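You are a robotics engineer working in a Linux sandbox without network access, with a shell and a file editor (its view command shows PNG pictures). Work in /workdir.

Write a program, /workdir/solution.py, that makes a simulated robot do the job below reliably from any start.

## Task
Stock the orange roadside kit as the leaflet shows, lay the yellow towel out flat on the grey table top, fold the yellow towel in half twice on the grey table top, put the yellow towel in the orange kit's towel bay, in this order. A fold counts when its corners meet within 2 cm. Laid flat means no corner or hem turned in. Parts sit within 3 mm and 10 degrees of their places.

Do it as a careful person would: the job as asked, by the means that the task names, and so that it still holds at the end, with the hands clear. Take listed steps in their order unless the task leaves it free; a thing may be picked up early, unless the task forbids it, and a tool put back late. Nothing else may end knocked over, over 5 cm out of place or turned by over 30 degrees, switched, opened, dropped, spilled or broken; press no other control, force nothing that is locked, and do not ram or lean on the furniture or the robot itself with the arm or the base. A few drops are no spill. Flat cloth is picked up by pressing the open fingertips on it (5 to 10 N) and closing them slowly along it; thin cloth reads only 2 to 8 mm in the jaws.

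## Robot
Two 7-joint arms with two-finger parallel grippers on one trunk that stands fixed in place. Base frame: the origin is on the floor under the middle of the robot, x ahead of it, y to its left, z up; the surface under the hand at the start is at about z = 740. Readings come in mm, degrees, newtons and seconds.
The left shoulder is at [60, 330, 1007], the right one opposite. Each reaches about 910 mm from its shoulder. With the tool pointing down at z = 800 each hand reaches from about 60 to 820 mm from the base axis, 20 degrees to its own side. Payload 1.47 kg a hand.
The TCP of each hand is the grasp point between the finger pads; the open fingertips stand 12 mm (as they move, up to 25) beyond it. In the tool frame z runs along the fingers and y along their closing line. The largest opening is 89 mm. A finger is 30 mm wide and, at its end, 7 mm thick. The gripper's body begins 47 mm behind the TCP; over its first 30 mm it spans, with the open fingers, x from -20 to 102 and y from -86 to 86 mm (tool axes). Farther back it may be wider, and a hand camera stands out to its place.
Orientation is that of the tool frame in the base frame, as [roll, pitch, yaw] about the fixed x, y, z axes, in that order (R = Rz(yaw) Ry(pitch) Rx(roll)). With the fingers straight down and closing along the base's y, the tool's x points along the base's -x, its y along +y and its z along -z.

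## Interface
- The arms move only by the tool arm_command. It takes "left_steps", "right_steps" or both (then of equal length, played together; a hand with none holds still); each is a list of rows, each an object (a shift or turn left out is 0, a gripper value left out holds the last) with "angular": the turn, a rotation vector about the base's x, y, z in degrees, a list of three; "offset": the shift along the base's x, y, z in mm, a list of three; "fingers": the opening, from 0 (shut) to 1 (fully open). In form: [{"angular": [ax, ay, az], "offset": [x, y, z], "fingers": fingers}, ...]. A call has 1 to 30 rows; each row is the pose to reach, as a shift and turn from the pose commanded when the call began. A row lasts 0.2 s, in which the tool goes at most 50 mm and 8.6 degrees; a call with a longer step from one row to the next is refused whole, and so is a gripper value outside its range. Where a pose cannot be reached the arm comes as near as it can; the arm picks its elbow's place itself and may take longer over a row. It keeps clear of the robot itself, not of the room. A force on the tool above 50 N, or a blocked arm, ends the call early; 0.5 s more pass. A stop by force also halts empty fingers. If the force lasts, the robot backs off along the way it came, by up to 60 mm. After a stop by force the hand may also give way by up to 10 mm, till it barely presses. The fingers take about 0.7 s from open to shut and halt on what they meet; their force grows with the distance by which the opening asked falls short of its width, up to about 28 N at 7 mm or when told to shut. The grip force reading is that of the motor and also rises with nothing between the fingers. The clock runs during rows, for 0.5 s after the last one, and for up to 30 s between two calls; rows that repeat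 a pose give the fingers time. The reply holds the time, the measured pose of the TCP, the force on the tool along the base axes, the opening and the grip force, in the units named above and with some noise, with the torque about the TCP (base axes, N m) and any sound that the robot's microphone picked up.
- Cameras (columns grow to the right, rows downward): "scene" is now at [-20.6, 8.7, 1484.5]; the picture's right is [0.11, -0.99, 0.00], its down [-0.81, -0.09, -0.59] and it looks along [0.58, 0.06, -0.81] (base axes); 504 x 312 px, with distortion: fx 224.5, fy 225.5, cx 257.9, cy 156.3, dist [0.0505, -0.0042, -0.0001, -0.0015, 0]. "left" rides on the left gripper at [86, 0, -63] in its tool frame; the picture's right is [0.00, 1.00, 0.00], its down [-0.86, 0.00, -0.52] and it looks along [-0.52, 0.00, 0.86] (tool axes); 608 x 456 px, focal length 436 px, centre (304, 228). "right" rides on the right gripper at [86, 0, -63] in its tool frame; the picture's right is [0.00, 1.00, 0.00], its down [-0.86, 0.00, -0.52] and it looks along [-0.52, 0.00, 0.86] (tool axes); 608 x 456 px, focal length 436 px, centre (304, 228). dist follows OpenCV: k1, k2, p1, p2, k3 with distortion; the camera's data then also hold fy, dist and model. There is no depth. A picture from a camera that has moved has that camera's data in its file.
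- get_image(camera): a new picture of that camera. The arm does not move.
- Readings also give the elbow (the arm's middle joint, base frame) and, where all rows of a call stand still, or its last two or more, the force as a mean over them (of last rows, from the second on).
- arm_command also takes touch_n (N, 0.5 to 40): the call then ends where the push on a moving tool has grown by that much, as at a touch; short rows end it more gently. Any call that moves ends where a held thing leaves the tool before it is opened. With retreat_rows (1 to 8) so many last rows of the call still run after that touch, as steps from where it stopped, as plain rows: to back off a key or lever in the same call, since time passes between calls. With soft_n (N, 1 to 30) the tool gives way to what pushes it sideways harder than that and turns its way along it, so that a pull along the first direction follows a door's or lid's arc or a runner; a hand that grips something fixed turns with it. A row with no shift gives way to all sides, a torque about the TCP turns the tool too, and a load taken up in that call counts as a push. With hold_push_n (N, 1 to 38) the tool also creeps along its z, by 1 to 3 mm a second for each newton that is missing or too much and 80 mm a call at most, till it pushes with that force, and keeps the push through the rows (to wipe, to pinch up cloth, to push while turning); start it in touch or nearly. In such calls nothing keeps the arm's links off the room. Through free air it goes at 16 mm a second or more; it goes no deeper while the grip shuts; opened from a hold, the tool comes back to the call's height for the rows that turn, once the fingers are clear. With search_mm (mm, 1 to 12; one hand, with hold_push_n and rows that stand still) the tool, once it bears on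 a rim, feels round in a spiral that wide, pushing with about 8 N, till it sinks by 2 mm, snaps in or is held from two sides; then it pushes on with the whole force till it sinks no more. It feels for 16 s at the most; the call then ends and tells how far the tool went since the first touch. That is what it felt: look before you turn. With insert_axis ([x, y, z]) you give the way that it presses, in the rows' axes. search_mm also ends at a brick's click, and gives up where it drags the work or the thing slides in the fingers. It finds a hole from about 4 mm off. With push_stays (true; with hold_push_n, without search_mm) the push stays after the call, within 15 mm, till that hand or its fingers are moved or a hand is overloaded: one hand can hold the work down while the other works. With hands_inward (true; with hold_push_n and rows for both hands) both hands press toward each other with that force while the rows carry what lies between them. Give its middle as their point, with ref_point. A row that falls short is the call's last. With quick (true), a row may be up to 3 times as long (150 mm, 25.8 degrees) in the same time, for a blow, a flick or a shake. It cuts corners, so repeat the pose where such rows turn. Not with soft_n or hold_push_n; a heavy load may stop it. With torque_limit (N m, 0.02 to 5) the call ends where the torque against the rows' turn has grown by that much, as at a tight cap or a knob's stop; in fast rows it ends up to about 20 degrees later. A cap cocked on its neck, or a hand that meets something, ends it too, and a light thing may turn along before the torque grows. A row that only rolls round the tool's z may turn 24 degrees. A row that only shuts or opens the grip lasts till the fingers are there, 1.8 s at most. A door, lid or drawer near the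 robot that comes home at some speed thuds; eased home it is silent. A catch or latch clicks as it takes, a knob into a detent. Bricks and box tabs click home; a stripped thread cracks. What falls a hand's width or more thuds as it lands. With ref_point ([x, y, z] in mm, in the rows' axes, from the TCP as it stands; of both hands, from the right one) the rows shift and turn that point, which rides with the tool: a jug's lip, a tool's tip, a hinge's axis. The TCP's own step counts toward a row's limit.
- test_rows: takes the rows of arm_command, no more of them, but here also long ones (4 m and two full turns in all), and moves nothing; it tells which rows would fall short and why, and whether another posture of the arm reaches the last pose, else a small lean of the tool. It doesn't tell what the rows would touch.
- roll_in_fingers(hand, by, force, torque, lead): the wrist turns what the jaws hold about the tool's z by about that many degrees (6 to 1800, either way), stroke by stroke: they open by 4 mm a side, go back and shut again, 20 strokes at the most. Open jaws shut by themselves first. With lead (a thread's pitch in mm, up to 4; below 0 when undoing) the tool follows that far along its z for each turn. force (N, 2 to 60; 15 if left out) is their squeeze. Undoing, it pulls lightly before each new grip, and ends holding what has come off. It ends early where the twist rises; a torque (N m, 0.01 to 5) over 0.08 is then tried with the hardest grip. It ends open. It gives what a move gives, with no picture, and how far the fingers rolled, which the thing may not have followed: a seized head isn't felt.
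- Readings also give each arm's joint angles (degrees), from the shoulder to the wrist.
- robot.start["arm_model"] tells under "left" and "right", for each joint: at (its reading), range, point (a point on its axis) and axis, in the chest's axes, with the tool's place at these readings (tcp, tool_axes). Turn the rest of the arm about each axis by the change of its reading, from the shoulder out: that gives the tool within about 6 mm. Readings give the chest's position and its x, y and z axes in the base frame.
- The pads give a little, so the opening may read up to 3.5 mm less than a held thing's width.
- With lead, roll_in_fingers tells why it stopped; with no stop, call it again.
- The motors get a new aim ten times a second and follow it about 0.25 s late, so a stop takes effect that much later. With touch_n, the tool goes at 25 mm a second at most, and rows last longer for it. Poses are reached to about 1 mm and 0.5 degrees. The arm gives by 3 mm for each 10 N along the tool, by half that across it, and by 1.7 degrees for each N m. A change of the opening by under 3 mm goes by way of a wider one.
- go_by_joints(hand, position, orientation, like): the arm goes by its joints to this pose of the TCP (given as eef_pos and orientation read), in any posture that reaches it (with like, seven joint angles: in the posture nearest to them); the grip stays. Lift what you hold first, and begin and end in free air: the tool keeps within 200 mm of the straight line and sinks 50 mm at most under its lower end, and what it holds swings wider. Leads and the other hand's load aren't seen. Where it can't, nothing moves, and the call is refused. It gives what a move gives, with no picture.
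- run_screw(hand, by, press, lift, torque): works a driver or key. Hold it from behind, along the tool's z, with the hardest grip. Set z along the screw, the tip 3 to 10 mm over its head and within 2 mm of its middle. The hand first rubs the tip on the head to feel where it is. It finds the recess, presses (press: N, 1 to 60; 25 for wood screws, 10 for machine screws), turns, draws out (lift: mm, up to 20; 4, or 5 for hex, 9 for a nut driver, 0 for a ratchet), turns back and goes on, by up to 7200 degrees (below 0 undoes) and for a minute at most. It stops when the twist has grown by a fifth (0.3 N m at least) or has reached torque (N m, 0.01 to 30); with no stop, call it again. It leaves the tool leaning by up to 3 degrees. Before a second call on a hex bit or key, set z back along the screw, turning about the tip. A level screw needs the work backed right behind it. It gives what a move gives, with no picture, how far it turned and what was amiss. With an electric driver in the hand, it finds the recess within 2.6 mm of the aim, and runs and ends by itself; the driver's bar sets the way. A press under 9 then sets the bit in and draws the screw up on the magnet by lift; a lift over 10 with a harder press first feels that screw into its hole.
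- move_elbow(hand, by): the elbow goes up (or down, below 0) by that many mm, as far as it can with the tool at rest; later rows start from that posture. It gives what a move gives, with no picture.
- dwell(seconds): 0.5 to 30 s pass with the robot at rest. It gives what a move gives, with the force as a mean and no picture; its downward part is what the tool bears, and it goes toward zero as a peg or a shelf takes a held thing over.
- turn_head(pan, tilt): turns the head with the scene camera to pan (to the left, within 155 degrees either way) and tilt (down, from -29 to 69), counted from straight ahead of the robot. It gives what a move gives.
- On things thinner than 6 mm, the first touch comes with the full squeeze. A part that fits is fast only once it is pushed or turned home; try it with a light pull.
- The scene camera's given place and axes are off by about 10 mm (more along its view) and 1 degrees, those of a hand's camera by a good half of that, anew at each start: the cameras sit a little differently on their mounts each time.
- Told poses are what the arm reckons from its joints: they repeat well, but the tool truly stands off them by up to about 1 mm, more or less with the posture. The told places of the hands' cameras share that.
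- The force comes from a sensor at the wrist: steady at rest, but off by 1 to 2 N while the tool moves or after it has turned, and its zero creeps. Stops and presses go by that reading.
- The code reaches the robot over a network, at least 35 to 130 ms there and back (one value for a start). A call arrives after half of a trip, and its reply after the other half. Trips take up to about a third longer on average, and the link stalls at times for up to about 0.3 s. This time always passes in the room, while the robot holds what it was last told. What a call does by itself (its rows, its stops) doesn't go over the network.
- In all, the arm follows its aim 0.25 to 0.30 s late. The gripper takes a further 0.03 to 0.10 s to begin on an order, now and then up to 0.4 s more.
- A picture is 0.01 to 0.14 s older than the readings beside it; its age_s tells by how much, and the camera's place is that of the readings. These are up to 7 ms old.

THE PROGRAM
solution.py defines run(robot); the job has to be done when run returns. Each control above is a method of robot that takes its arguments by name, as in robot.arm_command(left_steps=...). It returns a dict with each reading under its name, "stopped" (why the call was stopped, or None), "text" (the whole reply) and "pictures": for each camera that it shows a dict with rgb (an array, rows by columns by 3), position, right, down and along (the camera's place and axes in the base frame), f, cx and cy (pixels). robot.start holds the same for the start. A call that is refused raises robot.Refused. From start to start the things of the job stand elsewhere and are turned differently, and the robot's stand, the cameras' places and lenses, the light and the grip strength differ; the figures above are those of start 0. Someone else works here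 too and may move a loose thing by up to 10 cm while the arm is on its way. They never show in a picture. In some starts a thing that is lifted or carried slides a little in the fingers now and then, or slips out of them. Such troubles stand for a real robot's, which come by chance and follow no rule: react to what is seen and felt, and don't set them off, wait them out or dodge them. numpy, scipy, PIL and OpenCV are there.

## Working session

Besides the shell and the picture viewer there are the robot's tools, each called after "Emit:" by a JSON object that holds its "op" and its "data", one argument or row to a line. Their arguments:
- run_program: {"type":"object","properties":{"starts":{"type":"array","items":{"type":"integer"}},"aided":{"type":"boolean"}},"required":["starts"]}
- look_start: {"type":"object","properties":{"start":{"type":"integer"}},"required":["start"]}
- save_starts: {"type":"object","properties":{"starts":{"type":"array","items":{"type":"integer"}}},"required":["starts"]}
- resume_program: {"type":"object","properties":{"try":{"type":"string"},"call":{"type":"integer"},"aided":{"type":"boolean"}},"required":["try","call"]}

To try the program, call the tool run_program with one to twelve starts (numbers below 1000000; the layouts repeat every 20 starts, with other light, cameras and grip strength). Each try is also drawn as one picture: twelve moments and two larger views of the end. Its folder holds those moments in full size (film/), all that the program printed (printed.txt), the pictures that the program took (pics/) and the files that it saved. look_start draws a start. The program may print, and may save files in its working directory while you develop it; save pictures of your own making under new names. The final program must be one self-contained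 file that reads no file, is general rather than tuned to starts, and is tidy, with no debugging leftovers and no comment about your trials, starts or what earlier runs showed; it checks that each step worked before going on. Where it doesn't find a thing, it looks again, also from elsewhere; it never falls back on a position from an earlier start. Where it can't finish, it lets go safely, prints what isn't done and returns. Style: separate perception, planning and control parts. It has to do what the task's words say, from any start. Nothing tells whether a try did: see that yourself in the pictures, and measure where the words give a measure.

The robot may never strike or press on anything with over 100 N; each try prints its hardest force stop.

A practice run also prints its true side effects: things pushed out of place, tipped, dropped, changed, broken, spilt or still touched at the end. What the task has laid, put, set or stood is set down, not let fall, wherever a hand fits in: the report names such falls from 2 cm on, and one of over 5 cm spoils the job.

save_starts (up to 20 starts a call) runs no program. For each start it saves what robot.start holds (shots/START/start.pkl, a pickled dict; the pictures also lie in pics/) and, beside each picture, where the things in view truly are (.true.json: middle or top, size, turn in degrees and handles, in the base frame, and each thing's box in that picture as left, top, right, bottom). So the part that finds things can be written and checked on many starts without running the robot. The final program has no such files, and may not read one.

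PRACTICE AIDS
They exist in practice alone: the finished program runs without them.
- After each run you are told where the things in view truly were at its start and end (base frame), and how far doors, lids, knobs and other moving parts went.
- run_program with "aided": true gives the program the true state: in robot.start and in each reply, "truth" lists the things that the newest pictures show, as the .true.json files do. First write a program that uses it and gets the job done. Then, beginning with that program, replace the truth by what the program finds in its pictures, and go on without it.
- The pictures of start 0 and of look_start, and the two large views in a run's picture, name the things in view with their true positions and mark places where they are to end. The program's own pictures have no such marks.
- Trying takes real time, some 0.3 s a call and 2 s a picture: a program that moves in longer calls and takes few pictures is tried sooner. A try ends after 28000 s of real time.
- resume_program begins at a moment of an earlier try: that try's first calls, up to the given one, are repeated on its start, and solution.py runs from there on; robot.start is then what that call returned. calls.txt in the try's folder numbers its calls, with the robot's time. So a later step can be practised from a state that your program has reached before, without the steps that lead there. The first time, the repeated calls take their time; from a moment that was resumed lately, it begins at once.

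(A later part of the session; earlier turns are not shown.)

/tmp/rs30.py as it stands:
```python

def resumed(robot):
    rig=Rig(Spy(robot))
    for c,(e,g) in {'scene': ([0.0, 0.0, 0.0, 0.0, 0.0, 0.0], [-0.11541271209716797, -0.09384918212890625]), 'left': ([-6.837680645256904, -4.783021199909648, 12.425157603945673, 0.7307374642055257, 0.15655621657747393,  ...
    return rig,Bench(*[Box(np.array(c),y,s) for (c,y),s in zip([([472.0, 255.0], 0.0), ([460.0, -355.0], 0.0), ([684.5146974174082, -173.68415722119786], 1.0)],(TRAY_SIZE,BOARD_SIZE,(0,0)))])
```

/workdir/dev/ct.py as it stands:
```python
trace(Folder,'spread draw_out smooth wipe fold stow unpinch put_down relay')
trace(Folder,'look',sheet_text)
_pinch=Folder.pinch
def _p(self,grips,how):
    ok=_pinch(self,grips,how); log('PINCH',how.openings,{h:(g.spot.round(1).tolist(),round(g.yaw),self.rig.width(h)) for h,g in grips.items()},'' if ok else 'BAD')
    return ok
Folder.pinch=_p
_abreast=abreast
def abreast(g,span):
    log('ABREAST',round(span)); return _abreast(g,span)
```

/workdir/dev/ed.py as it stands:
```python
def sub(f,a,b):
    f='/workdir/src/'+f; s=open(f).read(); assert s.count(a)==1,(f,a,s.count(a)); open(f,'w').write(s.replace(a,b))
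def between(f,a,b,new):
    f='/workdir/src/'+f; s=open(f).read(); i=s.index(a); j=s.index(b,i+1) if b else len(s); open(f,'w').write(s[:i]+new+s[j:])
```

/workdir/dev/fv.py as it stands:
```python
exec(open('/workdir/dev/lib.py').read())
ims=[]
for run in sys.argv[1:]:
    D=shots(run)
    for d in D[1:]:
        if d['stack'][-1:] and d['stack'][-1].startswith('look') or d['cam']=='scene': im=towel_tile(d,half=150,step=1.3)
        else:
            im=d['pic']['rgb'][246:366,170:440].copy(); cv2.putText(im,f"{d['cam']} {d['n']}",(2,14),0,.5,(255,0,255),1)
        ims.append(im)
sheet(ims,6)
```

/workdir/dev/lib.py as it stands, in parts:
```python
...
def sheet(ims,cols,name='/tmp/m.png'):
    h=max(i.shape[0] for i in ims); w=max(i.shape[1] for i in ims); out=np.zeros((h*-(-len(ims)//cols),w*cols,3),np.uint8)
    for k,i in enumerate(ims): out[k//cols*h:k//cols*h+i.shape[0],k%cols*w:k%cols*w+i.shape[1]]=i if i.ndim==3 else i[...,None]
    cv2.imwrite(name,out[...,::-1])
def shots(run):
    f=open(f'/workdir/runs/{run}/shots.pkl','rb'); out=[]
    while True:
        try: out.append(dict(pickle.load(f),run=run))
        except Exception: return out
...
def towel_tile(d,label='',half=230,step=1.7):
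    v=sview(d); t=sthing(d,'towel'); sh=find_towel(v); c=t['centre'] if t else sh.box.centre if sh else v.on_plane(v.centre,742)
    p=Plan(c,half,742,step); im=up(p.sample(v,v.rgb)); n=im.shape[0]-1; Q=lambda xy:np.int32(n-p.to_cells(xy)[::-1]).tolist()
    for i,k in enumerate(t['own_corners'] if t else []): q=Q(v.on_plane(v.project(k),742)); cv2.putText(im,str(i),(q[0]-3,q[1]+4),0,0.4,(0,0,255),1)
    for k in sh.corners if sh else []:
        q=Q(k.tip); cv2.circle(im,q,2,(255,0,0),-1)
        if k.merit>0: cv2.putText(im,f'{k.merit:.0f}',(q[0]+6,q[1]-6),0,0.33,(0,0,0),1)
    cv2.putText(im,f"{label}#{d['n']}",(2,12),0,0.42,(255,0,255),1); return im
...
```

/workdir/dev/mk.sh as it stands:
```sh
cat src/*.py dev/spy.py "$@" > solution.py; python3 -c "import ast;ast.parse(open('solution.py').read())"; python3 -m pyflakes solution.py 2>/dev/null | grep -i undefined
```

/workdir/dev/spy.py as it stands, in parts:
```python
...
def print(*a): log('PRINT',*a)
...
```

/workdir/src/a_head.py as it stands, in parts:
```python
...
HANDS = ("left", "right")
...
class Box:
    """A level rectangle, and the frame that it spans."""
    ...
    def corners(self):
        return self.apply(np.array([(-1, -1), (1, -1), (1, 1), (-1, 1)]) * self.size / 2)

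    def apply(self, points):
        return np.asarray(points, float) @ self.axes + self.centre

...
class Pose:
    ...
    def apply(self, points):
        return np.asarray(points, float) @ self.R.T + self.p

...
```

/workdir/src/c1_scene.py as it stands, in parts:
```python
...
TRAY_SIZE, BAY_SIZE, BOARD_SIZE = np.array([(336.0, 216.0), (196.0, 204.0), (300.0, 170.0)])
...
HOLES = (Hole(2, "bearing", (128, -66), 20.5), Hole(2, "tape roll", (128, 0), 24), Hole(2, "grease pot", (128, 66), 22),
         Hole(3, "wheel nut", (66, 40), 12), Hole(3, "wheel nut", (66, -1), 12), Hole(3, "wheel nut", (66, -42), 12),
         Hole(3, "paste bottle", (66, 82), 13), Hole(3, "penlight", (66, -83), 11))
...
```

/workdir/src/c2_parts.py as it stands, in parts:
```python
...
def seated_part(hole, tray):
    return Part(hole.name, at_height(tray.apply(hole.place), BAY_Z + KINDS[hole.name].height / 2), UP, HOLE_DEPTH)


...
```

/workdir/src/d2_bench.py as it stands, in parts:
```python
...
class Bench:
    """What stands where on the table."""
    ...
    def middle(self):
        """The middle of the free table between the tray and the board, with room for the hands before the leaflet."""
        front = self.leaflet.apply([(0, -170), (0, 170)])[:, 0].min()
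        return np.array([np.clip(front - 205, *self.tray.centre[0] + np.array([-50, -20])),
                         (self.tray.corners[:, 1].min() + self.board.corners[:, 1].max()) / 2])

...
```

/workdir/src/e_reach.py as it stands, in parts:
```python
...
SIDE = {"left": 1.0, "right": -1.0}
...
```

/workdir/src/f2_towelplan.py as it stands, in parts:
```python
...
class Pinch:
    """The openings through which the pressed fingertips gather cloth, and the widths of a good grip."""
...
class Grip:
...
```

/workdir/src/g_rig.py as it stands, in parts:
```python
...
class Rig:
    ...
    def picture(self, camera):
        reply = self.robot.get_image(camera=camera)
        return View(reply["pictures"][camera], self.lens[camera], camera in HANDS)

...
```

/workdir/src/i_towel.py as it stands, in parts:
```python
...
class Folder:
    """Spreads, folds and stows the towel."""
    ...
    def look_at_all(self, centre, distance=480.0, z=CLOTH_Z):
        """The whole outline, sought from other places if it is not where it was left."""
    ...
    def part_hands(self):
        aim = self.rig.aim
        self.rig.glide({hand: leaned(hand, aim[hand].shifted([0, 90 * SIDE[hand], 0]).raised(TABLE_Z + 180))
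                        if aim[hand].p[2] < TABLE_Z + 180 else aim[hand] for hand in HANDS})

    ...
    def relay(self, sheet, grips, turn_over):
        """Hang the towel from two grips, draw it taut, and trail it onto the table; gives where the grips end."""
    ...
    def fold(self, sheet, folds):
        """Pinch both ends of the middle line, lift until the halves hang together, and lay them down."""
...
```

```bash
cd /workdir; grep -h "TOWEL\|SHEET" runs/042_start30/log.txt | cut -c1-130; python3 dev/fv.py 042_start30
```

```text
  # 3 get_image left TOWEL [[381, 87, 741], [374, 85, 743], [376, -212, 745], [378, -207, 743]] 0.51 752.0
< look:left:0:31:430 @ 3 SHEET c[446.8 -64.5] yaw 0.5 size[147.8 297.1] share 0.509 over 1.7 gaps[ 2.6  2.  -0.8  1.6] whole True
  # 15 get_image right TOWEL [[364, 64, 741], [358, 49, 743], [358, -171, 746], [361, -167, 743]] 0.44 768.0
  # 17 get_image right TOWEL [[364, 65, 741], [358, 49, 743], [359, -171, 746], [362, -166, 744]] 0.44 768.0
  # 21 get_image right TOWEL [[367, 70, 741], [359, 55, 743], [359, -177, 744], [362, -172, 742]] 0.45 767.0
  # 31 get_image right TOWEL [[366, 66, 741], [359, 50, 742], [360, -169, 745], [362, -164, 742]] 0.44 779.0
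  # 33 get_image right TOWEL [[362, 58, 741], [356, 41, 742], [358, -160, 745], [360, -155, 742]] 0.42 781.0
  # 37 get_image right TOWEL [[367, 70, 741], [358, 54, 742], [363, -180, 744], [365, -175, 742]] 0.45 780.0
  # 44 get_image right TOWEL [[365, 65, 741], [357, 48, 743], [359, -169, 745], [362, -164, 743]] 0.44 781.0
  # 46 get_image right TOWEL [[360, 56, 741], [353, 37, 743], [355, -158, 747], [358, -154, 745]] 0.43 779.0
  # 50 get_image right TOWEL [[366, 70, 741], [356, 53, 743], [361, -179, 745], [364, -175, 743]] 0.46 781.0
  # 56 get_image right TOWEL [[365, 64, 741], [356, 46, 743], [360, -169, 745], [363, -165, 743]] 0.44 781.0
  # 58 get_image right TOWEL [[362, 56, 741], [354, 37, 742], [358, -159, 745], [361, -155, 743]] 0.42 780.0
  # 62 get_image right TOWEL [[368, 70, 741], [358, 54, 743], [363, -180, 745], [365, -175, 743]] 0.46 782.0
```

View /tmp/m.png

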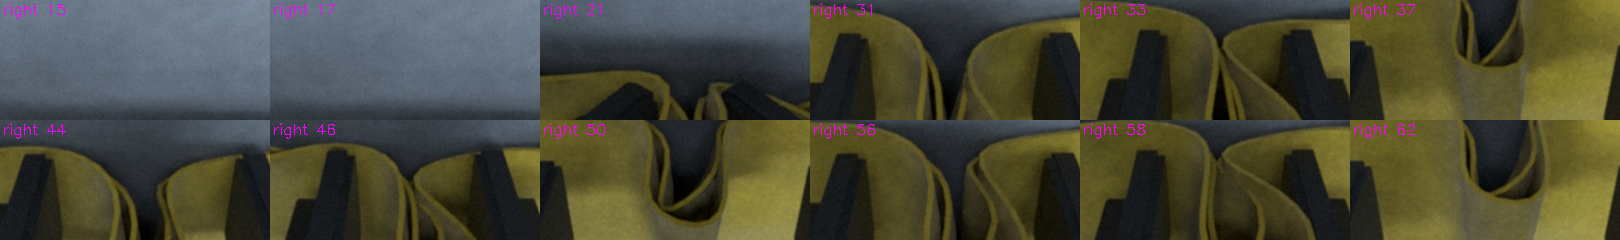

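```bash
cd /workdir && grep "# " runs/042_start30/log.txt | sed -n 7,32p | sed 's/ j\[.*\]//' | cut -c1-170 | grep -v get_im; grep TOWEL runs/040_start30/log.txt | cut -c1-130 | awk 'NR%2==1'
```

```text
  # 7 arm 220.3 24 r p[388.9,-65.0,770.9] F[-0.2,-0.1,0.5] w61.9 M[0.08,-0.06,-0.01] o[-179.8,0.0,-179.7]  
  # 8 arm 221.2 27 r p[389.3,-64.6,763.3] F[-0.3,-0.8,2.7] w62.5 M[0.14,-0.04,-0.01] o[-179.8,0.1,-179.7]  
  # 9 arm 223.0 39 r p[392.1,-61.5,759.9] F[0.0,0.2,17.0] w65.2 M[0.23,0.02,0.0] o[179.5,0.6,-179.5] hold_=25.5  
  # 10 arm 224.6 50 r p[391.7,-63.7,751.5] F[1.2,0.3,10.3] w65.2 M[0.09,-0.04,-0.01] o[179.5,0.5,-179.4] hold_=25.5  
  # 11 arm 226.2 61 r p[391.5,-64.2,745.6] F[0.3,-2.2,14.6] w67.7 M[0.15,-0.02,0.0] o[179.6,0.4,-179.6] hold_=25.5  
  # 12 arm 227.8 70 r p[391.4,-64.7,739.4] F[-0.2,-2.5,14.4] w73.3 M[0.09,-0.06,0.01] o[179.3,0.4,-179.7] hold_=25.5  
  # 13 arm 228.9 76 r p[390.2,-64.7,731.8] F[-0.3,-1.3,10.9] w76.3 M[0.06,-0.02,-0.01] o[179.4,0.2,-179.6] hold_=25.5  
  # 14 arm 234.6 108 r p[391.3,-63.8,726.6] F[-4.7,-4.6,26.1] w79.6 M[-0.34,-0.03,-0.13] o[179.9,0.5,-179.8] hold_=25.5  
  # 16 arm 235.6 115 r p[391.6,-63.5,726.6] F[-3.3,-5.4,25.8] w79.6 M[-0.02,-0.01,-0.01] o[-180.0,0.6,-179.6] hold_=25.5  
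  # 18 arm 241.4 143 r p[391.6,-63.5,726.6] F[-3.0,-5.5,25.8] w79.2 M[0.01,-0.01,-0.02] o[-180.0,0.6,-179.6] hold_=25.5  
  # 19 arm 247.1 173 r p[391.6,-63.5,726.6] F[-3.2,-5.3,25.8] w79.2 M[-0.03,-0.04,-0.01] o[-180.0,0.6,-179.6] hold_=25.5  
  # 20 arm 248.4 182 r p[388.7,-64.3,747.9] F[-0.4,-0.4,5.3] w65.5 M[0.13,-0.03,-0.02] o[179.9,0.1,-179.6]  
  # 22 arm 249.7 190 r p[390.5,-62.9,805.7] F[-0.9,1.5,1.5] w61.9 M[-0.07,-0.12,-0.04] o[179.5,0.7,-179.4] STOP stopped in row 2 (right hand): the held thing left the too
  # 23 arm 250.7 192 r p[389.9,-66.3,927.4] F[-0.3,-0.7,0.6] w61.9 M[0.15,-0.08,-0.01] o[179.7,0.8,-179.6]  
  # 24 arm 253.6 197 r p[380.3,-519.0,1039.7] F[0.1,0.0,0.0] w61.9 M[0.02,0.01,0.0] o[179.9,0.5,110.9]  
  # 25 go_ 254.5 198 r p[380.4,-519.2,1039.7] F[0.2,-0.1,0.1] w61.9 M[0.04,0.03,0.0] o[-179.9,-0.1,110.9]  
  # 26 arm 257.4 202 r p[390.0,-66.2,870.2] F[-0.2,-0.2,0.4] w61.9 M[0.1,-0.05,0.0] o[-179.9,-0.2,-179.7]  
  # 27 arm 260.2 207 r p[388.1,-64.0,771.3] F[0.0,-0.3,0.4] w61.9 M[0.11,-0.03,-0.02] o[-179.8,-0.2,-179.7]  
  # 28 arm 261.1 211 r p[388.2,-63.6,763.5] F[-0.4,-0.5,2.1] w61.9 M[0.1,-0.01,-0.01] o[-179.8,-0.1,-179.7]  
  # 29 arm 262.4 216 r p[388.2,-63.3,763.0] F[-1.0,-1.3,5.2] w62.5 M[0.1,0.02,0.0] o[-179.8,-0.1,-179.7] hold_=5.4  
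  # 30 arm 263.6 223 r p[389.6,-62.6,766.2] F[0.6,0.6,5.7] w44.5 M[0.08,-0.08,0.0] o[179.9,0.4,-179.6] hold_=5.4  
  # 32 arm 265.2 233 r p[389.5,-62.5,767.3] F[0.0,-1.0,8.0] w29.5 M[0.11,-0.02,-0.01] o[179.9,0.4,-179.7] hold_=5.4  
  # 3 get_image left TOWEL [[381, 87, 741], [374, 85, 743], [376, -212, 745], [378, -207, 743]] 0.51 752.0
  # 13 get_image right TOWEL [[381, 86, 741], [374, 84, 743], [376, -212, 745], [378, -206, 743]] 0.51 750.0
  # 16 get_image right TOWEL [[385, 80, 741], [378, 77, 744], [375, -201, 745], [376, -196, 743]] 0.49 757.0
  # 19 get_image right TOWEL [[386, 73, 741], [379, 70, 744], [374, -191, 745], [375, -186, 743]] 0.47 761.0
  # 22 get_image right TOWEL [[387, 67, 741], [382, 63, 743], [378, -188, 746], [379, -183, 743]] 0.44 762.0
  # 26 get_image right TOWEL [[386, 73, 741], [375, 62, 742], [381, -195, 746], [382, -189, 743]] 0.45 777.0
  # 29 get_image right TOWEL [[386, 62, 741], [373, 44, 743], [373, -174, 744], [376, -172, 742]] 0.4 816.0
```

```bash
cd /workdir; cat > /tmp/e.py <<'EOF'
STRIP_PINCH=Pinch((50,37,25,12),(1.4,20))
def run(robot):
    rig,bench=resumed(robot); F=Folder(rig,bench)
    _rel=F.release
    def rel(*a):
        for h in HANDS: rig.picture(h)
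        _rel(*a)
    F.release=rel
    _mv=rig.move
    def mv(g,**k):
        _mv(g,**k)
        if k.get('rest')==2 and k.get('speed')==25: rig.picture('right'); rig.picture('scene')
    rig.move=mv
    F.fold(F.look_at_all(bench.middle,430),2)
EOF
sh dev/mk.sh dev/ct.py /tmp/rs30.py /tmp/e.py;  sed -i 's/\[246:366,170:440\]/[::2,::2]/' dev/fv.py
```

```text
(no output)
```

Emit:
{"op": "resume_program", "data": {
  "try": "031_start30",
  "call": 119,
  "aided": true
}}

```text
start 30: the program crashed; ended at 271 s after 34 calls; force stops 0; side effects: none; picture: runs/043_start30/film.png
truly, at the start (base frame, mm): green grease pot middle [312.0, -256.0, 764.0], turned -8.0 degrees; red tape roll middle [522.0, -519.0, 749.0], turned 96.0 degrees; spare wheel bearing middle [620.0, -326.0, 756.0], turned -131.0 degrees; yellow paste bottle middle [604.0, -496.0, 774.0], turned 63.0 degrees; gold wheel nut middle [419.0, -475.0, 755.0], turned -121.0 degrees; gold wheel nut middle [431.0, -364.0, 764.0], turned -80.0 degrees; gold wheel nut middle [641.0, -217.0, 755.0], turned -47.0 degrees; blue penlight middle [371.0, -519.0, 778.0], turned 18.0 degrees; yellow towel middle [486.0, -63.0, 754.0], its own corners [[509.0, 43.0, 741.0], [605.0, -84.0, 741.0], [531.0, -170.0, 741.0], [427.0, -82.0, 741.0]], 38% lying open; grey table top top [620.0, -55.0, 740.0], turned -90.0 degrees; orange kit's towel bay top [407.0, 255.0, 744.0], turned -90.0 degrees; orange kit tray middle [472.0, 255.0, 750.0], turned -90.0 degrees; spares board middle [460.0, -355.0, 744.0], turned -90.0 degrees
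truly, at the end (base frame, mm): green grease pot middle [312.0, -256.0, 764.0], turned -8.0 degrees; red tape roll middle [522.0, -519.0, 749.0], turned 96.0 degrees; spare wheel bearing middle [620.0, -326.0, 756.0], turned -131.0 degrees; yellow paste bottle middle [604.0, -496.0, 774.0], turned 63.0 degrees; gold wheel nut middle [419.0, -475.0, 755.0], turned -121.0 degrees; gold wheel nut middle [431.0, -364.0, 764.0], turned -80.0 degrees; gold wheel nut middle [641.0, -217.0, 755.0], turned -47.0 degrees; blue penlight middle [371.0, -519.0, 778.0], turned 18.0 degrees; yellow towel middle [433.0, -33.0, 745.0], its own corners [[403.0, -125.0, 741.0], [357.0, -93.0, 741.0], [354.0, -95.0, 743.0], [407.0, -109.0, 767.0]], 29% lying open; grey table top top [620.0, -55.0, 740.0], turned -90.0 degrees; orange kit's towel bay top [407.0, 255.0, 744.0], turned -90.0 degrees; spares board middle [460.0, -355.0, 744.0], turned -90.0 degrees; orange kit tray middle [472.0, 255.0, 750.0], turned -90.0 degrees
Traceback (most recent call last):
  File "solution.py", line 2316, in run
    F.fold(F.look_at_all(bench.middle,430),2)
    ~~~~~~^^^^^^^^^^^^^^^^^^^^^^^^^^^^^^^^^^^
  File "solution.py", line 2276, in g
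    try: r=f(self,*a,**k)
           ~^^^^^^^^^^^^^
  File "solution.py", line 2157, in fold
    raise Trouble("the corners of a fold do not meet")
<run_path>.Trouble: the corners of a fold do not meet
```

```bash
cd /workdir; grep -h "TOWEL\|SHEET\|PINCH" runs/043_start30/log.txt | cut -c1-130; python3 dev/pl.py 043_start30 15 30 | grep arm | cut -c1-150; python3 dev/fv.py 043_start30
```

```text
  # 3 get_image left TOWEL [[381, 87, 741], [374, 85, 743], [376, -212, 745], [378, -207, 743]] 0.51 752.0
< look:left:0:31:430 @ 3 SHEET c[446.8 -64.5] yaw 0.5 size[147.8 297.1] share 0.509 over 1.7 gaps[ 2.6  2.  -0.8  1.6] whole True
PINCH (50, 37, 25, 12) {'left': ([513.9, -64.0], 0, 4.3), 'right': ([389.0, -65.0], 180, 2.9)} 
  # 21 get_image right TOWEL [[389, -137, 741], [362, -182, 743], [355, -220, 743], [408, -179, 741]] 0.13 888.0
  # 22 get_image scene TOWEL [[389, -137, 741], [362, -182, 743], [355, -229, 743], [408, -179, 741]] 0.13 888.0
  # 24 get_image left TOWEL [[403, -125, 741], [357, -93, 741], [353, -95, 743], [408, -109, 767]] 0.28 769.0
  # 25 get_image right TOWEL [[403, -125, 741], [357, -93, 741], [353, -95, 743], [407, -109, 767]] 0.28 770.0
  # 34 get_image left TOWEL [[403, -125, 741], [357, -93, 741], [354, -95, 743], [407, -109, 767]] 0.29 770.0
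<< look:left:0:31:430 @ 34 SHEET c[427.7 -30.4] yaw 4.4 size[151.7 165.1] share 0.282 over 9.1 gaps[22.9  6.3  7.6  6.3] whole Tru
  # 15 arm 228.6 68 l p[516.0,-66.3,766.7] F[-0.4,0.4,11.4] w23.6 r p[391.3,-62.3,767.5] F[-0.5,0.8,12.2] w25.6 hold_=10.6  
  # 16 arm 230.0 76 l p[516.1,-66.0,766.7] F[-1.9,2.1,12.8] w12.1 r p[391.3,-63.5,767.6] F[1.9,0.3,8.8] w10.1 hold_=10.6  
  # 17 arm 235.7 102 l p[516.0,-66.4,766.4] F[-1.1,1.4,11.9] w4.3 r p[391.0,-63.5,767.3] F[2.2,0.8,8.4] w2.9  
  # 18 arm 236.9 109 l p[514.2,-63.5,778.9] F[-0.8,0.0,1.2] w4.3 r p[389.0,-65.1,781.8] F[0.8,-0.2,0.3] w2.9  
  # 19 arm 238.8 126 l p[514.4,-63.3,895.1] F[-0.4,0.9,0.8] w4.3 r p[388.6,-65.2,895.7] F[0.2,-0.2,0.0] w2.9  
  # 20 arm 241.1 140 l p[493.8,-211.6,894.5] F[-1.1,0.4,0.7] w4.3 r p[368.9,-211.8,895.1] F[0.4,-0.1,0.4] w2.9  
  # 23 arm 246.0 180 l p[494.0,47.9,772.0] F[0.1,0.1,0.6] w4.3 r p[369.0,48.7,772.4] F[0.1,-0.2,0.2] w2.9  
  # 26 arm 247.4 190 l p[494.4,48.4,772.0] F[0.0,0.0,0.1] w22.3 r p[368.9,48.2,772.4] F[0.0,-0.3,0.4] w22.0  
  # 27 arm 250.7 197 l p[494.6,90.7,888.8] F[0.1,0.7,1.2] w22.3 r p[368.1,90.9,890.1] F[0.1,-0.4,0.5] w22.0  
  # 28 arm 252.7 199 l p[493.9,179.6,919.4] F[-0.3,0.4,1.1] w22.3 r p[368.7,1.0,920.0] F[0.1,-0.3,0.6] w22.0  
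  # 29 arm 255.8 201 r p[380.2,-519.2,1040.5] F[0.2,0.0,0.1] w22.0  
```

View /tmp/m.png

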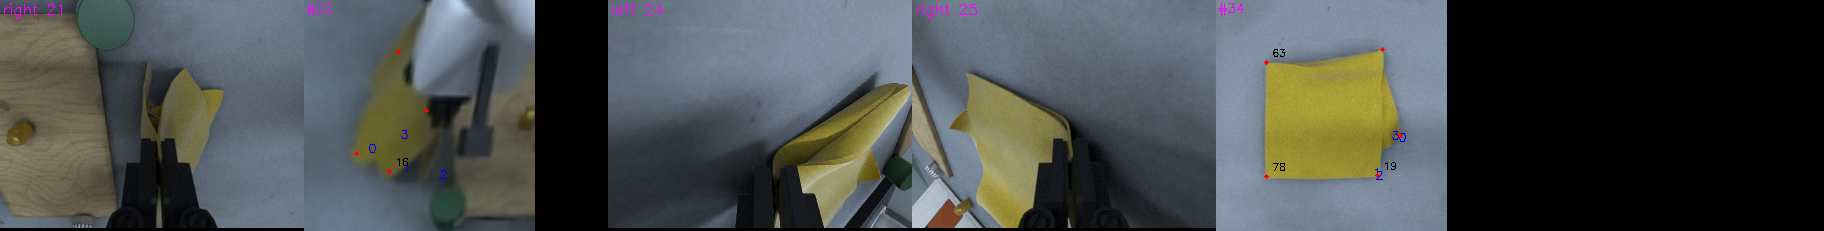

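```bash
cd /workdir && python3 dev/ga.py 039; python3 - <<'EOF'
exec(open('/workdir/dev/lib.py').read())
ims=[]
for s in (151,152,158,147,143,145,155):
    D=[d for d in shots(f'039_start{s}') if d['stack'][-1:] and d['stack'][-1].startswith('look:left:0')]
    ims+=[towel_tile(d,str(s),half=230,step=2.0) for d in D[:7]]
sheet(ims,7)
EOF
```

```text
147 F l:c3 7/22 w2.3 r:c1 39/17 w2.3  S300  Fz['0.3', '0.1'] -> #512 0.64 sides ['01:231', '12:296', '23:221', '30:151'] [1 1 1 1]
147 - l:c2 34/20 w3.1 r:c1 39/20 w2.3  S258  Fz['-0.1', '0.0'] -> #538 1.0 sides ['01:293', '12:295', '23:291', '30:294'] [4 1 1 1]
151 F l:c0 13/47 w2.8 r:c2 31/3 w2.8  S289  Fz['0.1', '7.1'] -> #532 0.44 sides ['01:249', '12:209', '23:243', '30:239'] [22  5  1  2]
151 - l:c3 36/19 w4.0 r:c2 13/44 w3.2  S215  Fz['0.2', '0.7'] -> #563 0.45 sides ['01:281', '12:242', '23:255', '30:287'] [17  3  2  1]
151 - l:c1 25/17 w4.0 r:c0 43/11 w4.8  S214  Fz['1.9', '1.0'] -> #590 0.41 sides ['01:199', '12:222', '23:219', '30:209'] [ 2 15 14  1]
151 - l:c1 17/8 w13.6 r:c0 33/13 w3.2  S209  Fz['-0.2', '1.2'] -> #638 0.48 sides ['01:209', '12:179', '23:220', '30:264'] [ 1 26  3  1]
152 F l:c2 37/20 w3.2 r:c1 39/19 w2.4  S251  Fz['-0.1', '0.2'] -> #480 0.9 sides ['01:220', '12:295', '23:222', '30:291'] [1 5 2 5]
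152 - l:c3 36/17 w2.4 r:c0 38/19 w3.2  S257  Fz['0.2', '0.2'] -> #505 1.0 sides ['01:289', '12:295', '23:296', '30:296'] [1 2 1 4]
158 F l:c3 32/9 w3.7 r:c0 35/20 w2.3  S231  Fz['0.1', '0.1'] -> #514 0.58 sides ['01:199', '12:294', '23:136', '30:232'] [1 1 1 2]
158 - l:c2 40/19 w2.8 r:c1 37/20 w2.3  S254  Fz['0.1', '0.3'] -> #540 1.0 sides ['01:294', '12:295', '23:294', '30:296'] [1 1 1 1]
```

View /tmp/m.png

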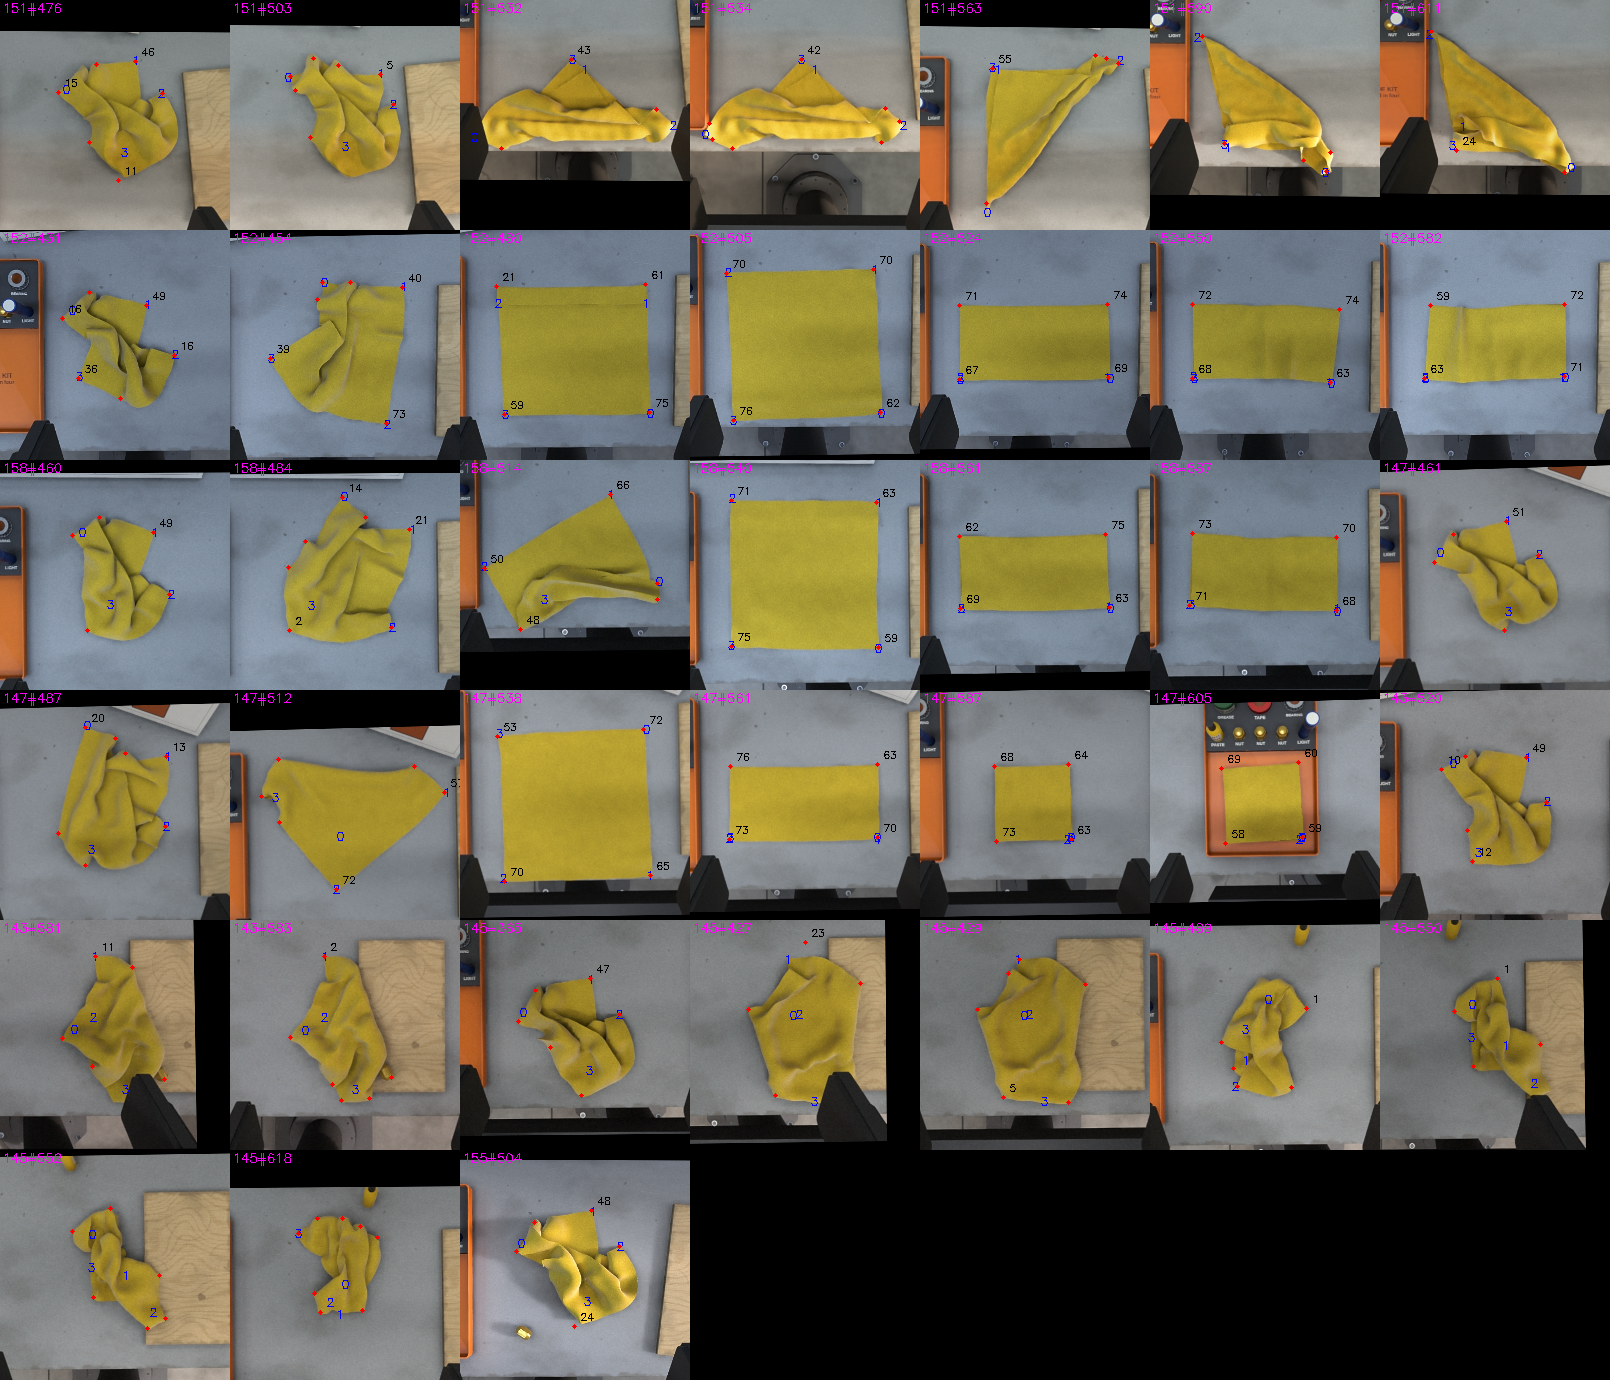

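```bash
cd /workdir && grep -E "# (57[5-9]|58[0-2]) " runs/039_start147/log.txt | sed 's/ F\[[^]]*\]//g; s/ M\[[^]]*\]//g' | cut -c1-330;  grep -E "# (20|23|27) " runs/043_start30/log.txt | sed 's/ F\[[^]]*\]//g; s/ M\[[^]]*\]//g' | cut -c1-330; grep -h "o\[1[34][0-9]" runs/031_start6/log.txt | sed 's/ F\[[^]]*\]//g; s/ M\[[^]]*\]//g' | cut -c1-330 | head -3; cat >> dev/lib.py <<'EOF'
def true_bench(s):
    import json
    T=[t for f in glob.glob(f'/workdir/shots/{s%20}/pics/*.true.json') for t in (lambda j:j if isinstance(j,list) else j.get('things',j))(json.load(open(f)))]
    g=lambda n,size:(lambda t:Box(np.array(t['centre'][:2]),t['yaw']+90,size))(next(t for t in T if t['name'].endswith(n))); l=g('leaflet',(0,0))
    B=Bench(g('tray',TRAY_SIZE),g('board',BOARD_SIZE),Box(l.apply([-96.5,0]),l.yaw)); B.parts=[seated_part(h,B.tray) for h in HOLES]
    B.corners=np.array(next(t for t in T if t['name'].endswith('towel'))['own_corners']); return B
EOF
python3 - <<'EOF'
exec(open('/workdir/dev/lib.py').read())
for s in range(20):
    B=true_bench(s); print(s,'tray',B.tray.centre,'mid',B.middle,'yb',B.board.corners[:,1].max(),'leaf',B.leaflet.centre,round(B.leaflet.yaw),'c1-mid',B.corners[1,:2]-B.middle)
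EOF
```

```text
  # 575 arm 1008.8 1844 l p[447.8,39.8,779.7] w3.6 o[-179.6,0.0,0.4] j[-4,27,41,123,-29,39,58] r p[322.2,37.1,781.9] w7.1 o[-179.6,0.0,-179.6] j[15,19,38,131,-21,35,-110]  
  # 576 arm 1010.7 1866 l p[447.6,39.7,895.2] w3.6 o[-179.6,0.0,0.4] j[-26,18,67,119,-21,55,52] r p[322.3,37.0,895.7] w7.1 o[-179.6,0.1,-179.6] j[9,2,45,127,-2,51,-123]  
  # 577 arm 1013.1 1891 l p[428.7,-115.0,894.8] w3.6 o[180.0,0.1,-0.1] j[7,36,54,95,-32,65,70] r p[304.0,-113.9,894.9] w7.1 o[-179.7,0.1,179.9] j[10,-26,30,151,15,52,-151]  
  # 578 arm 1017.7 1944 l p[428.7,145.0,772.0] w3.6 o[138.2,0.1,0.0] j[-77,75,70,143,-64,32,43] r p[303.3,145.5,771.5] w6.7 o[-141.6,1.9,-179.8] j[51,63,33,61,-38,102,-94]  
  # 579 arm 1018.7 1952 l p[428.9,144.9,772.0] w21.6 o[138.2,0.1,0.0] j[-76,75,70,143,-64,32,43] r p[304.1,145.4,772.2] w22.1 o[-141.6,1.9,180.0] j[51,63,33,60,-38,102,-94]  
  # 580 arm 1020.0 1958 l p[428.4,172.4,801.6] w21.6 o[138.2,-0.1,0.2] j[-85,79,77,144,-62,40,41] r p[301.6,172.4,804.3] w22.1 o[-141.9,1.7,180.0] j[57,67,32,44,-38,111,-98] STOP stopped in row 4 (left hand): the arm was blocked (arm near the other arm); the commanded pose is now the measured one {'stops so far': 1}
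  # 581 arm 1021.6 1961 l p[427.8,261.7,920.1] w21.6 o[138.2,-0.1,0.2] j[-101,80,100,141,-41,63,32] r p[304.6,80.2,918.9] w22.1 o[-141.9,1.8,179.9] j[40,39,39,79,-32,108,-97]  {'stops so far': 1}
  # 582 arm 1025.0 1965 r p[358.8,-347.1,1005.8] w22.1 o[-169.1,0.6,29.2] j[-19,-29,7,136,11,80,-44]  {'stops so far': 1}
  # 20 arm 241.1 140 l p[493.8,-211.6,894.5] w4.3 o[177.0,-2.3,-0.1] j[37,50,26,59,-21,70,60] r p[368.9,-211.8,895.1] w2.9 o[-179.7,0.1,179.9] j[1,-22,19,150,9,51,-166]  
  # 23 arm 246.0 180 l p[494.0,47.9,772.0] w4.3 o[138.2,0.0,-0.3] j[-52,76,69,126,-63,28,51] r p[369.0,48.7,772.4] w2.9 o[-138.2,-0.1,180.0] j[38,53,32,80,-39,96,-100]  
  # 27 arm 250.7 197 l p[494.6,90.7,888.8] w22.3 o[-180.0,0.2,0.0] j[-42,52,88,113,-55,75,66] r p[368.1,90.9,890.1] w22.0 o[179.9,-0.2,180.0] j[7,22,51,111,-20,56,-112]  
  # 108 arm 186.0 487 l p[567.2,165.2,772.8] w2.4 o[-145.0,0.2,89.7] j[18,56,-7,64,13,93,99] r p[567.2,-95.7,773.2] w2.8 o[148.8,1.6,-89.8] j[-2,63,41,63,-20,91,122]  
  # 109 arm 187.0 491 l p[567.3,165.1,772.9] w21.6 o[-145.1,0.2,89.7] j[18,56,-7,64,13,93,99] r p[567.3,-95.7,773.0] w22.0 o[148.8,1.6,-89.8] j[-2,64,41,63,-20,91,122]  
  # 133 arm 236.7 665 l p[545.6,144.6,772.4] w4.0 o[138.0,0.2,0.0] j[-63,82,74,119,-56,41,35] r p[419.9,144.5,772.5] w7.2 o[-150.8,9.7,178.8] j[50,59,19,61,-36,87,-101]  
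0 tray [522. 405.] mid [502.   68.8] yb -159.3950849461142 leaf [709.5  91. ] 0 c1-mid [85.  35.2]Traceback (most recent call last):
  File "<stdin>", line 3, in <module>
  File "<string>", line 70, in true_bench
  File "<string>", line 70, in <lambda>
StopIteration
```

```bash
cd /workdir && python3 - <<'EOF'
exec(open('/workdir/dev/ed.py').read())
s=open('dev/lib.py').read()
s=s.replace("l=g('leaflet',(0,0))","l=g('leaflet',(0,0)) if any(t['name'].endswith('leaflet') for t in T) else Box(g('tray',0).centre+[300,-300],0)")
open('dev/lib.py','w').write(s)
exec(open('/workdir/dev/lib.py').read())
for s in range(20):
    try: B=true_bench(s); print(s,'tray',B.tray.centre,'mid',B.middle.round(),'yb',B.board.corners[:,1].max().round(),'leaf',B.leaflet.centre.round(),round(B.leaflet.yaw),'c1-mid',(B.corners[1,:2]-B.middle).round())
    except StopIteration: print(s,'?')
EOF
```

```text
0 tray [522. 405.] mid [502.  69.] yb -159.0 leaf [710.  91.] 0 c1-mid [85. 35.]
1 tray [572. 305.] mid [552. -15.] yb -226.0 leaf [776.   5.] 0 c1-mid [ 39. -61.]
2 tray [472. 305.] mid [452.  -5.] yb -206.0 leaf [676.   5.] 0 c1-mid [148. -50.]
3 tray [472. 405.] mid [452.  88.] yb -120.0 leaf [676. 105.] 0 c1-mid [122. -46.]
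4 tray [472. 405.] mid [452.  96.] yb -106.0 leaf [696.  81.] -1 c1-mid [162. -75.]
5 tray [422. 455.] mid [402. 138.] yb -70.0 leaf [689.  64.] 7 c1-mid [67. -4.]
6 ?
7 tray [422. 355.] mid [384.  38.] yb -170.0 leaf [647.  25.] -20 c1-mid [151.   2.]
8 tray [472. 405.] mid [452.  88.] yb -120.0 leaf [705. 171.] -14 c1-mid [200.  -4.]
9 ?
10 tray [472. 255.] mid [452. -62.] yb -270.0 leaf [ 685. -174.] 1 c1-mid [153. -22.]
11 tray [522. 355.] mid [502.  54.] yb -139.0 leaf [726.  55.] 0 c1-mid [ 194. -103.]
12 tray [472. 305.] mid [452.  -9.] yb -215.0 leaf [712.  67.] 9 c1-mid [101.  -1.]
13 tray [472. 255.] mid [452. -62.] yb -270.0 leaf [676. -45.] 0 c1-mid [105. -24.]
14 tray [472. 405.] mid [452.  88.] yb -120.0 leaf [670.   9.] 3 c1-mid [107. -44.]
15 tray [422. 255.] mid [402. -35.] yb -216.0 leaf [666.  -3.] -3 c1-mid [140. -58.]
16 tray [472. 405.] mid [452.  88.] yb -120.0 leaf [719. 196.] 3 c1-mid [108. -38.]
17 tray [572. 405.] mid [552.  88.] yb -120.0 leaf [776. 105.] 0 c1-mid [70. -6.]
18 tray [422. 405.] mid [402.  88.] yb -120.0 leaf [650. 157.] -1 c1-mid [137. -48.]
19 tray [522. 355.] mid [500.  39.] yb -169.0 leaf [711.   6.] 2 c1-mid [ 82. -15.]
```

```bash
cd /workdir && python3 - <<'EOF'
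exec(open('/workdir/dev/ed.py').read())
f='src/f2_towelplan.py'
print(open('/workdir/dev/ed.py').read())
EOF
cat > /tmp/e.py <<'EOF'
CORNER_PINCH=Pinch((42,32,22,12),(1.3,20),5.5)
def run(robot):
    rig,bench=resumed(robot); F=Folder(rig,bench)
    sheet=F.look_at_all(bench.middle,430); box=sheet.box
    grips={h:Grip(box.apply([18-box.size[0]/2,SIDE[h]*(box.size[1]/2-31)]),box.yaw) for h in HANDS}
    F.relay(sheet,grips,False); F.part_hands(); F.look_at_all(bench.middle)
EOF
sh dev/mk.sh dev/ct.py /tmp/rs30.py /tmp/e.py
```

```text
def sub(f,a,b):
    f='/workdir/src/'+f; s=open(f).read(); assert s.count(a)==1,(f,a,s.count(a)); open(f,'w').write(s.replace(a,b))
def between(f,a,b,new):
    f='/workdir/src/'+f; s=open(f).read(); i=s.index(a); j=s.index(b,i+1) if b else len(s); open(f,'w').write(s[:i]+new+s[j:])
```

Emit:
{"op": "resume_program", "data": {
  "try": "031_start30",
  "call": 119,
  "aided": true
}}

```text
start 30: the program ran to its end; ended at 242 s after 26 calls; force stops 0; side effects: none; picture: runs/044_start30/film.png
truly, at the start (base frame, mm): green grease pot middle [312.0, -256.0, 764.0], turned -8.0 degrees; red tape roll middle [522.0, -519.0, 749.0], turned 96.0 degrees; spare wheel bearing middle [620.0, -326.0, 756.0], turned -131.0 degrees; yellow paste bottle middle [604.0, -496.0, 774.0], turned 63.0 degrees; gold wheel nut middle [419.0, -475.0, 755.0], turned -121.0 degrees; gold wheel nut middle [431.0, -364.0, 764.0], turned -80.0 degrees; gold wheel nut middle [641.0, -217.0, 755.0], turned -47.0 degrees; blue penlight middle [371.0, -519.0, 778.0], turned 18.0 degrees; yellow towel middle [486.0, -63.0, 754.0], its own corners [[509.0, 43.0, 741.0], [605.0, -84.0, 741.0], [531.0, -170.0, 741.0], [427.0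, -82.0, 741.0]], 38% lying open; grey table top top [620.0, -55.0, 740.0], turned -90.0 degrees; orange kit's towel bay top [407.0, 255.0, 744.0], turned -90.0 degrees; orange kit tray middle [472.0, 255.0, 750.0], turned -90.0 degrees; spares board middle [460.0, -355.0, 744.0], turned -90.0 degrees
truly, at the end (base frame, mm): green grease pot middle [312.0, -256.0, 764.0], turned -8.0 degrees; red tape roll middle [522.0, -519.0, 749.0], turned 96.0 degrees; spare wheel bearing middle [620.0, -326.0, 756.0], turned -131.0 degrees; yellow paste bottle middle [604.0, -496.0, 774.0], turned 63.0 degrees; gold wheel nut middle [419.0, -475.0, 755.0], turned -121.0 degrees; gold wheel nut middle [431.0, -364.0, 764.0], turned -80.0 degrees; gold wheel nut middle [641.0, -217.0, 755.0], turned -47.0 degrees; blue penlight middle [371.0, -519.0, 778.0], turned 18.0 degrees; yellow towel middle [445.0, -68.0, 742.0], its own corners [[381.0, 80.0, 741.0], [374.0, 77.0, 743.0], [374.0, -212.0, 745.0], [375.0, -203.0, 743.0]], 51% lying open; grey table top top [620.0, -55.0, 740.0], turned -90.0 degrees; orange kit's towel bay top [407.0, 255.0, 744.0], turned -90.0 degrees; spares board middle [460.0, -355.0, 744.0], turned -90.0 degrees
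```

```bash
cd /workdir; grep -h "TOWEL\|SHEET\|PINCH" runs/044_start30/log.txt | cut -c1-130
```

```text
  # 3 get_image left TOWEL [[381, 87, 741], [374, 85, 743], [376, -212, 745], [378, -207, 743]] 0.51 752.0
< look:left:0:31:430 @ 3 SHEET c[446.8 -64.5] yaw 0.5 size[147.8 297.1] share 0.509 over 1.7 gaps[ 2.6  2.  -0.8  1.6] whole True
PINCH (42, 32, 22, 12) {'left': ([390.0, 52.6], 0, 0.0), 'right': ([391.9, -182.5], 0, 0.0)} BAD
  # 26 get_image left TOWEL [[381, 80, 741], [374, 77, 743], [374, -212, 745], [375, -203, 743]] 0.51 748.0
< look:left:0:31 @ 26 SHEET c[448. -69.] yaw 0.7 size[146.4 293.6] share 0.496 over 2.2 gaps[3.9 3.7 0.7 2. ] whole True
```

```bash
cd /workdir; for r in 030 031 038; do python3 dev/ga.py $r | cut -c1-75; done
```

```text
40 F l:c0 23/22 w2.9 r:c3 6/12 w4.0  S248  Fz['1.1', '1.1'] -> #33 0.79 sid
40 - l:c1 32/13 w2.9 r:c2 36/21 w2.9  S262  Fz['0.1', '0.0'] -> #58 1.0 sid
0 F l:c0 38/19 w3.1 r:c1 36/20 w2.5  S261  Fz['5.7', '9.2'] -> #72 0.76 sid
0 - l:c3 28/10 w2.5 r:c2 39/19 w2.8  S255  Fz['0.1', '-0.2'] -> #98 1.0 sid
0 F l:c0 37/21 w2.8 r:c1 37/20 w2.5  S258  Fz['0.9', '0.7'] -> #138 0.83 si
0 - l:c3 18/3 w2.8 r:c2 38/18 w3.1  S257  Fz['0.3', '5.7'] -> #163 0.95 sid
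0 - l:c0 37/19 w2.8 r:c1 39/19 w2.8  S256  Fz['0.3', '0.1'] -> #191 0.98 si
6 F l:c1 38/17 w3.2 r:c2 37/21 w3.2  S255  Fz['6.3', '0.5'] -> #70 0.74 sid
6 - l:c0 39/18 w2.8 r:c3 23/14 w2.8  S262  Fz['-0.1', '0.2'] -> #95 1.0 sid
10 F l:c0 38/14 w3.3 r:c3 6/31 w3.3  S252  Fz['5.3', '4.6'] -> #72 0.74 sid
10 - l:c1 38/20 w3.3 r:c2 37/21 w3.0  S256  Fz['0.1', '-0.2'] -> #100 1.0 s
15 F l:c0 35/15 w3.2 r:c1 34/21 w2.8  S256  Fz['5.6', '6.0'] -> #73 0.83 si
15 - l:c3 33/17 w2.8 r:c2 37/20 w3.2  S260  Fz['0.1', '0.4'] -> #99 0.99 si
15 F l:c3 35/19 w2.8 r:c0 26/18 w4.3  S256  Fz['10.0', '0.1'] -> #141 0.85 
15 - l:c2 36/20 w2.4 r:c1 35/15 w2.8  S257  Fz['0.8', '0.4'] -> #167 0.91 s
15 - l:c3 37/17 w2.4 r:c0 35/22 w2.4  S252  Fz['0.5', '0.3'] -> #193 0.95 s
15 - l:c2 35/19 w3.2 r:c1 37/18 w3.2  S256  Fz['2.2', '0.0'] -> #218 0.94 s
20 F l:c3 8/11 w8.8 r:c0 38/19 w11.6  S251  Fz['0.7', '0.2'] -> #70 0.79 si
20 - l:c2 37/22 w3.2 r:c1 38/19 w3.2  S257  Fz['5.0', '0.1'] -> #98 1.0 sid
20 F l:c0 32/19 w3.2 r:c1 38/21 w2.4  S252  Fz['5.8', '1.1'] -> #138 0.83 s
20 - l:c3 5/11 w4.0 r:c2 36/20 w2.4  S251  Fz['0.4', '-0.1'] -> #166 0.95 s
20 - l:c0 36/20 w2.4 r:c1 38/19 w2.4  S253  Fz['0.4', '0.1'] -> #194 0.98 s
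26 F l:c1 39/16 w2.4 r:c2 37/22 w3.1  S251  Fz['9.5', '6.4'] -> #74 0.89 si
26 - l:c0 38/18 w2.8 r:c3 19/13 w2.8  S257  Fz['0.0', '-0.3'] -> #100 0.99 
26 F l:c1 37/22 w3.1 r:c2 38/9 w2.8  S257  Fz['2.6', '8.1'] -> #141 0.82 si
26 - l:c0 35/20 w2.8 r:c3 38/17 w2.4  S262  Fz['0.1', '0.6'] -> #166 0.96 s
26 - l:c1 32/18 w3.1 r:c2 35/22 w2.4  S256  Fz['3.8', '3.4'] -> #193 1.0 si
30 F l:c0 38/18 w2.9 r:c3 8/35 w2.9  S250  Fz['0.3', '0.2'] -> #71 0.73 sid
30 - l:c1 38/20 w2.9 r:c2 38/19 w2.9  S255  Fz['-0.2', '0.0'] -> #99 1.0 si
35 F l:c0 35/16 w2.3 r:c3 8/20 w2.3  S246  Fz['0.3', '5.4'] -> #72 0.7 side
35 - l:c1 39/19 w2.7 r:c3 26/55 w2.7  S304  Fz['-0.2', '0.3'] -> #97 0.55 s
35 - l:c1 37/19 w3.1 r:c0 36/20 w2.3  S260  Fz['0.3', '5.1'] -> #124 0.97 s
```

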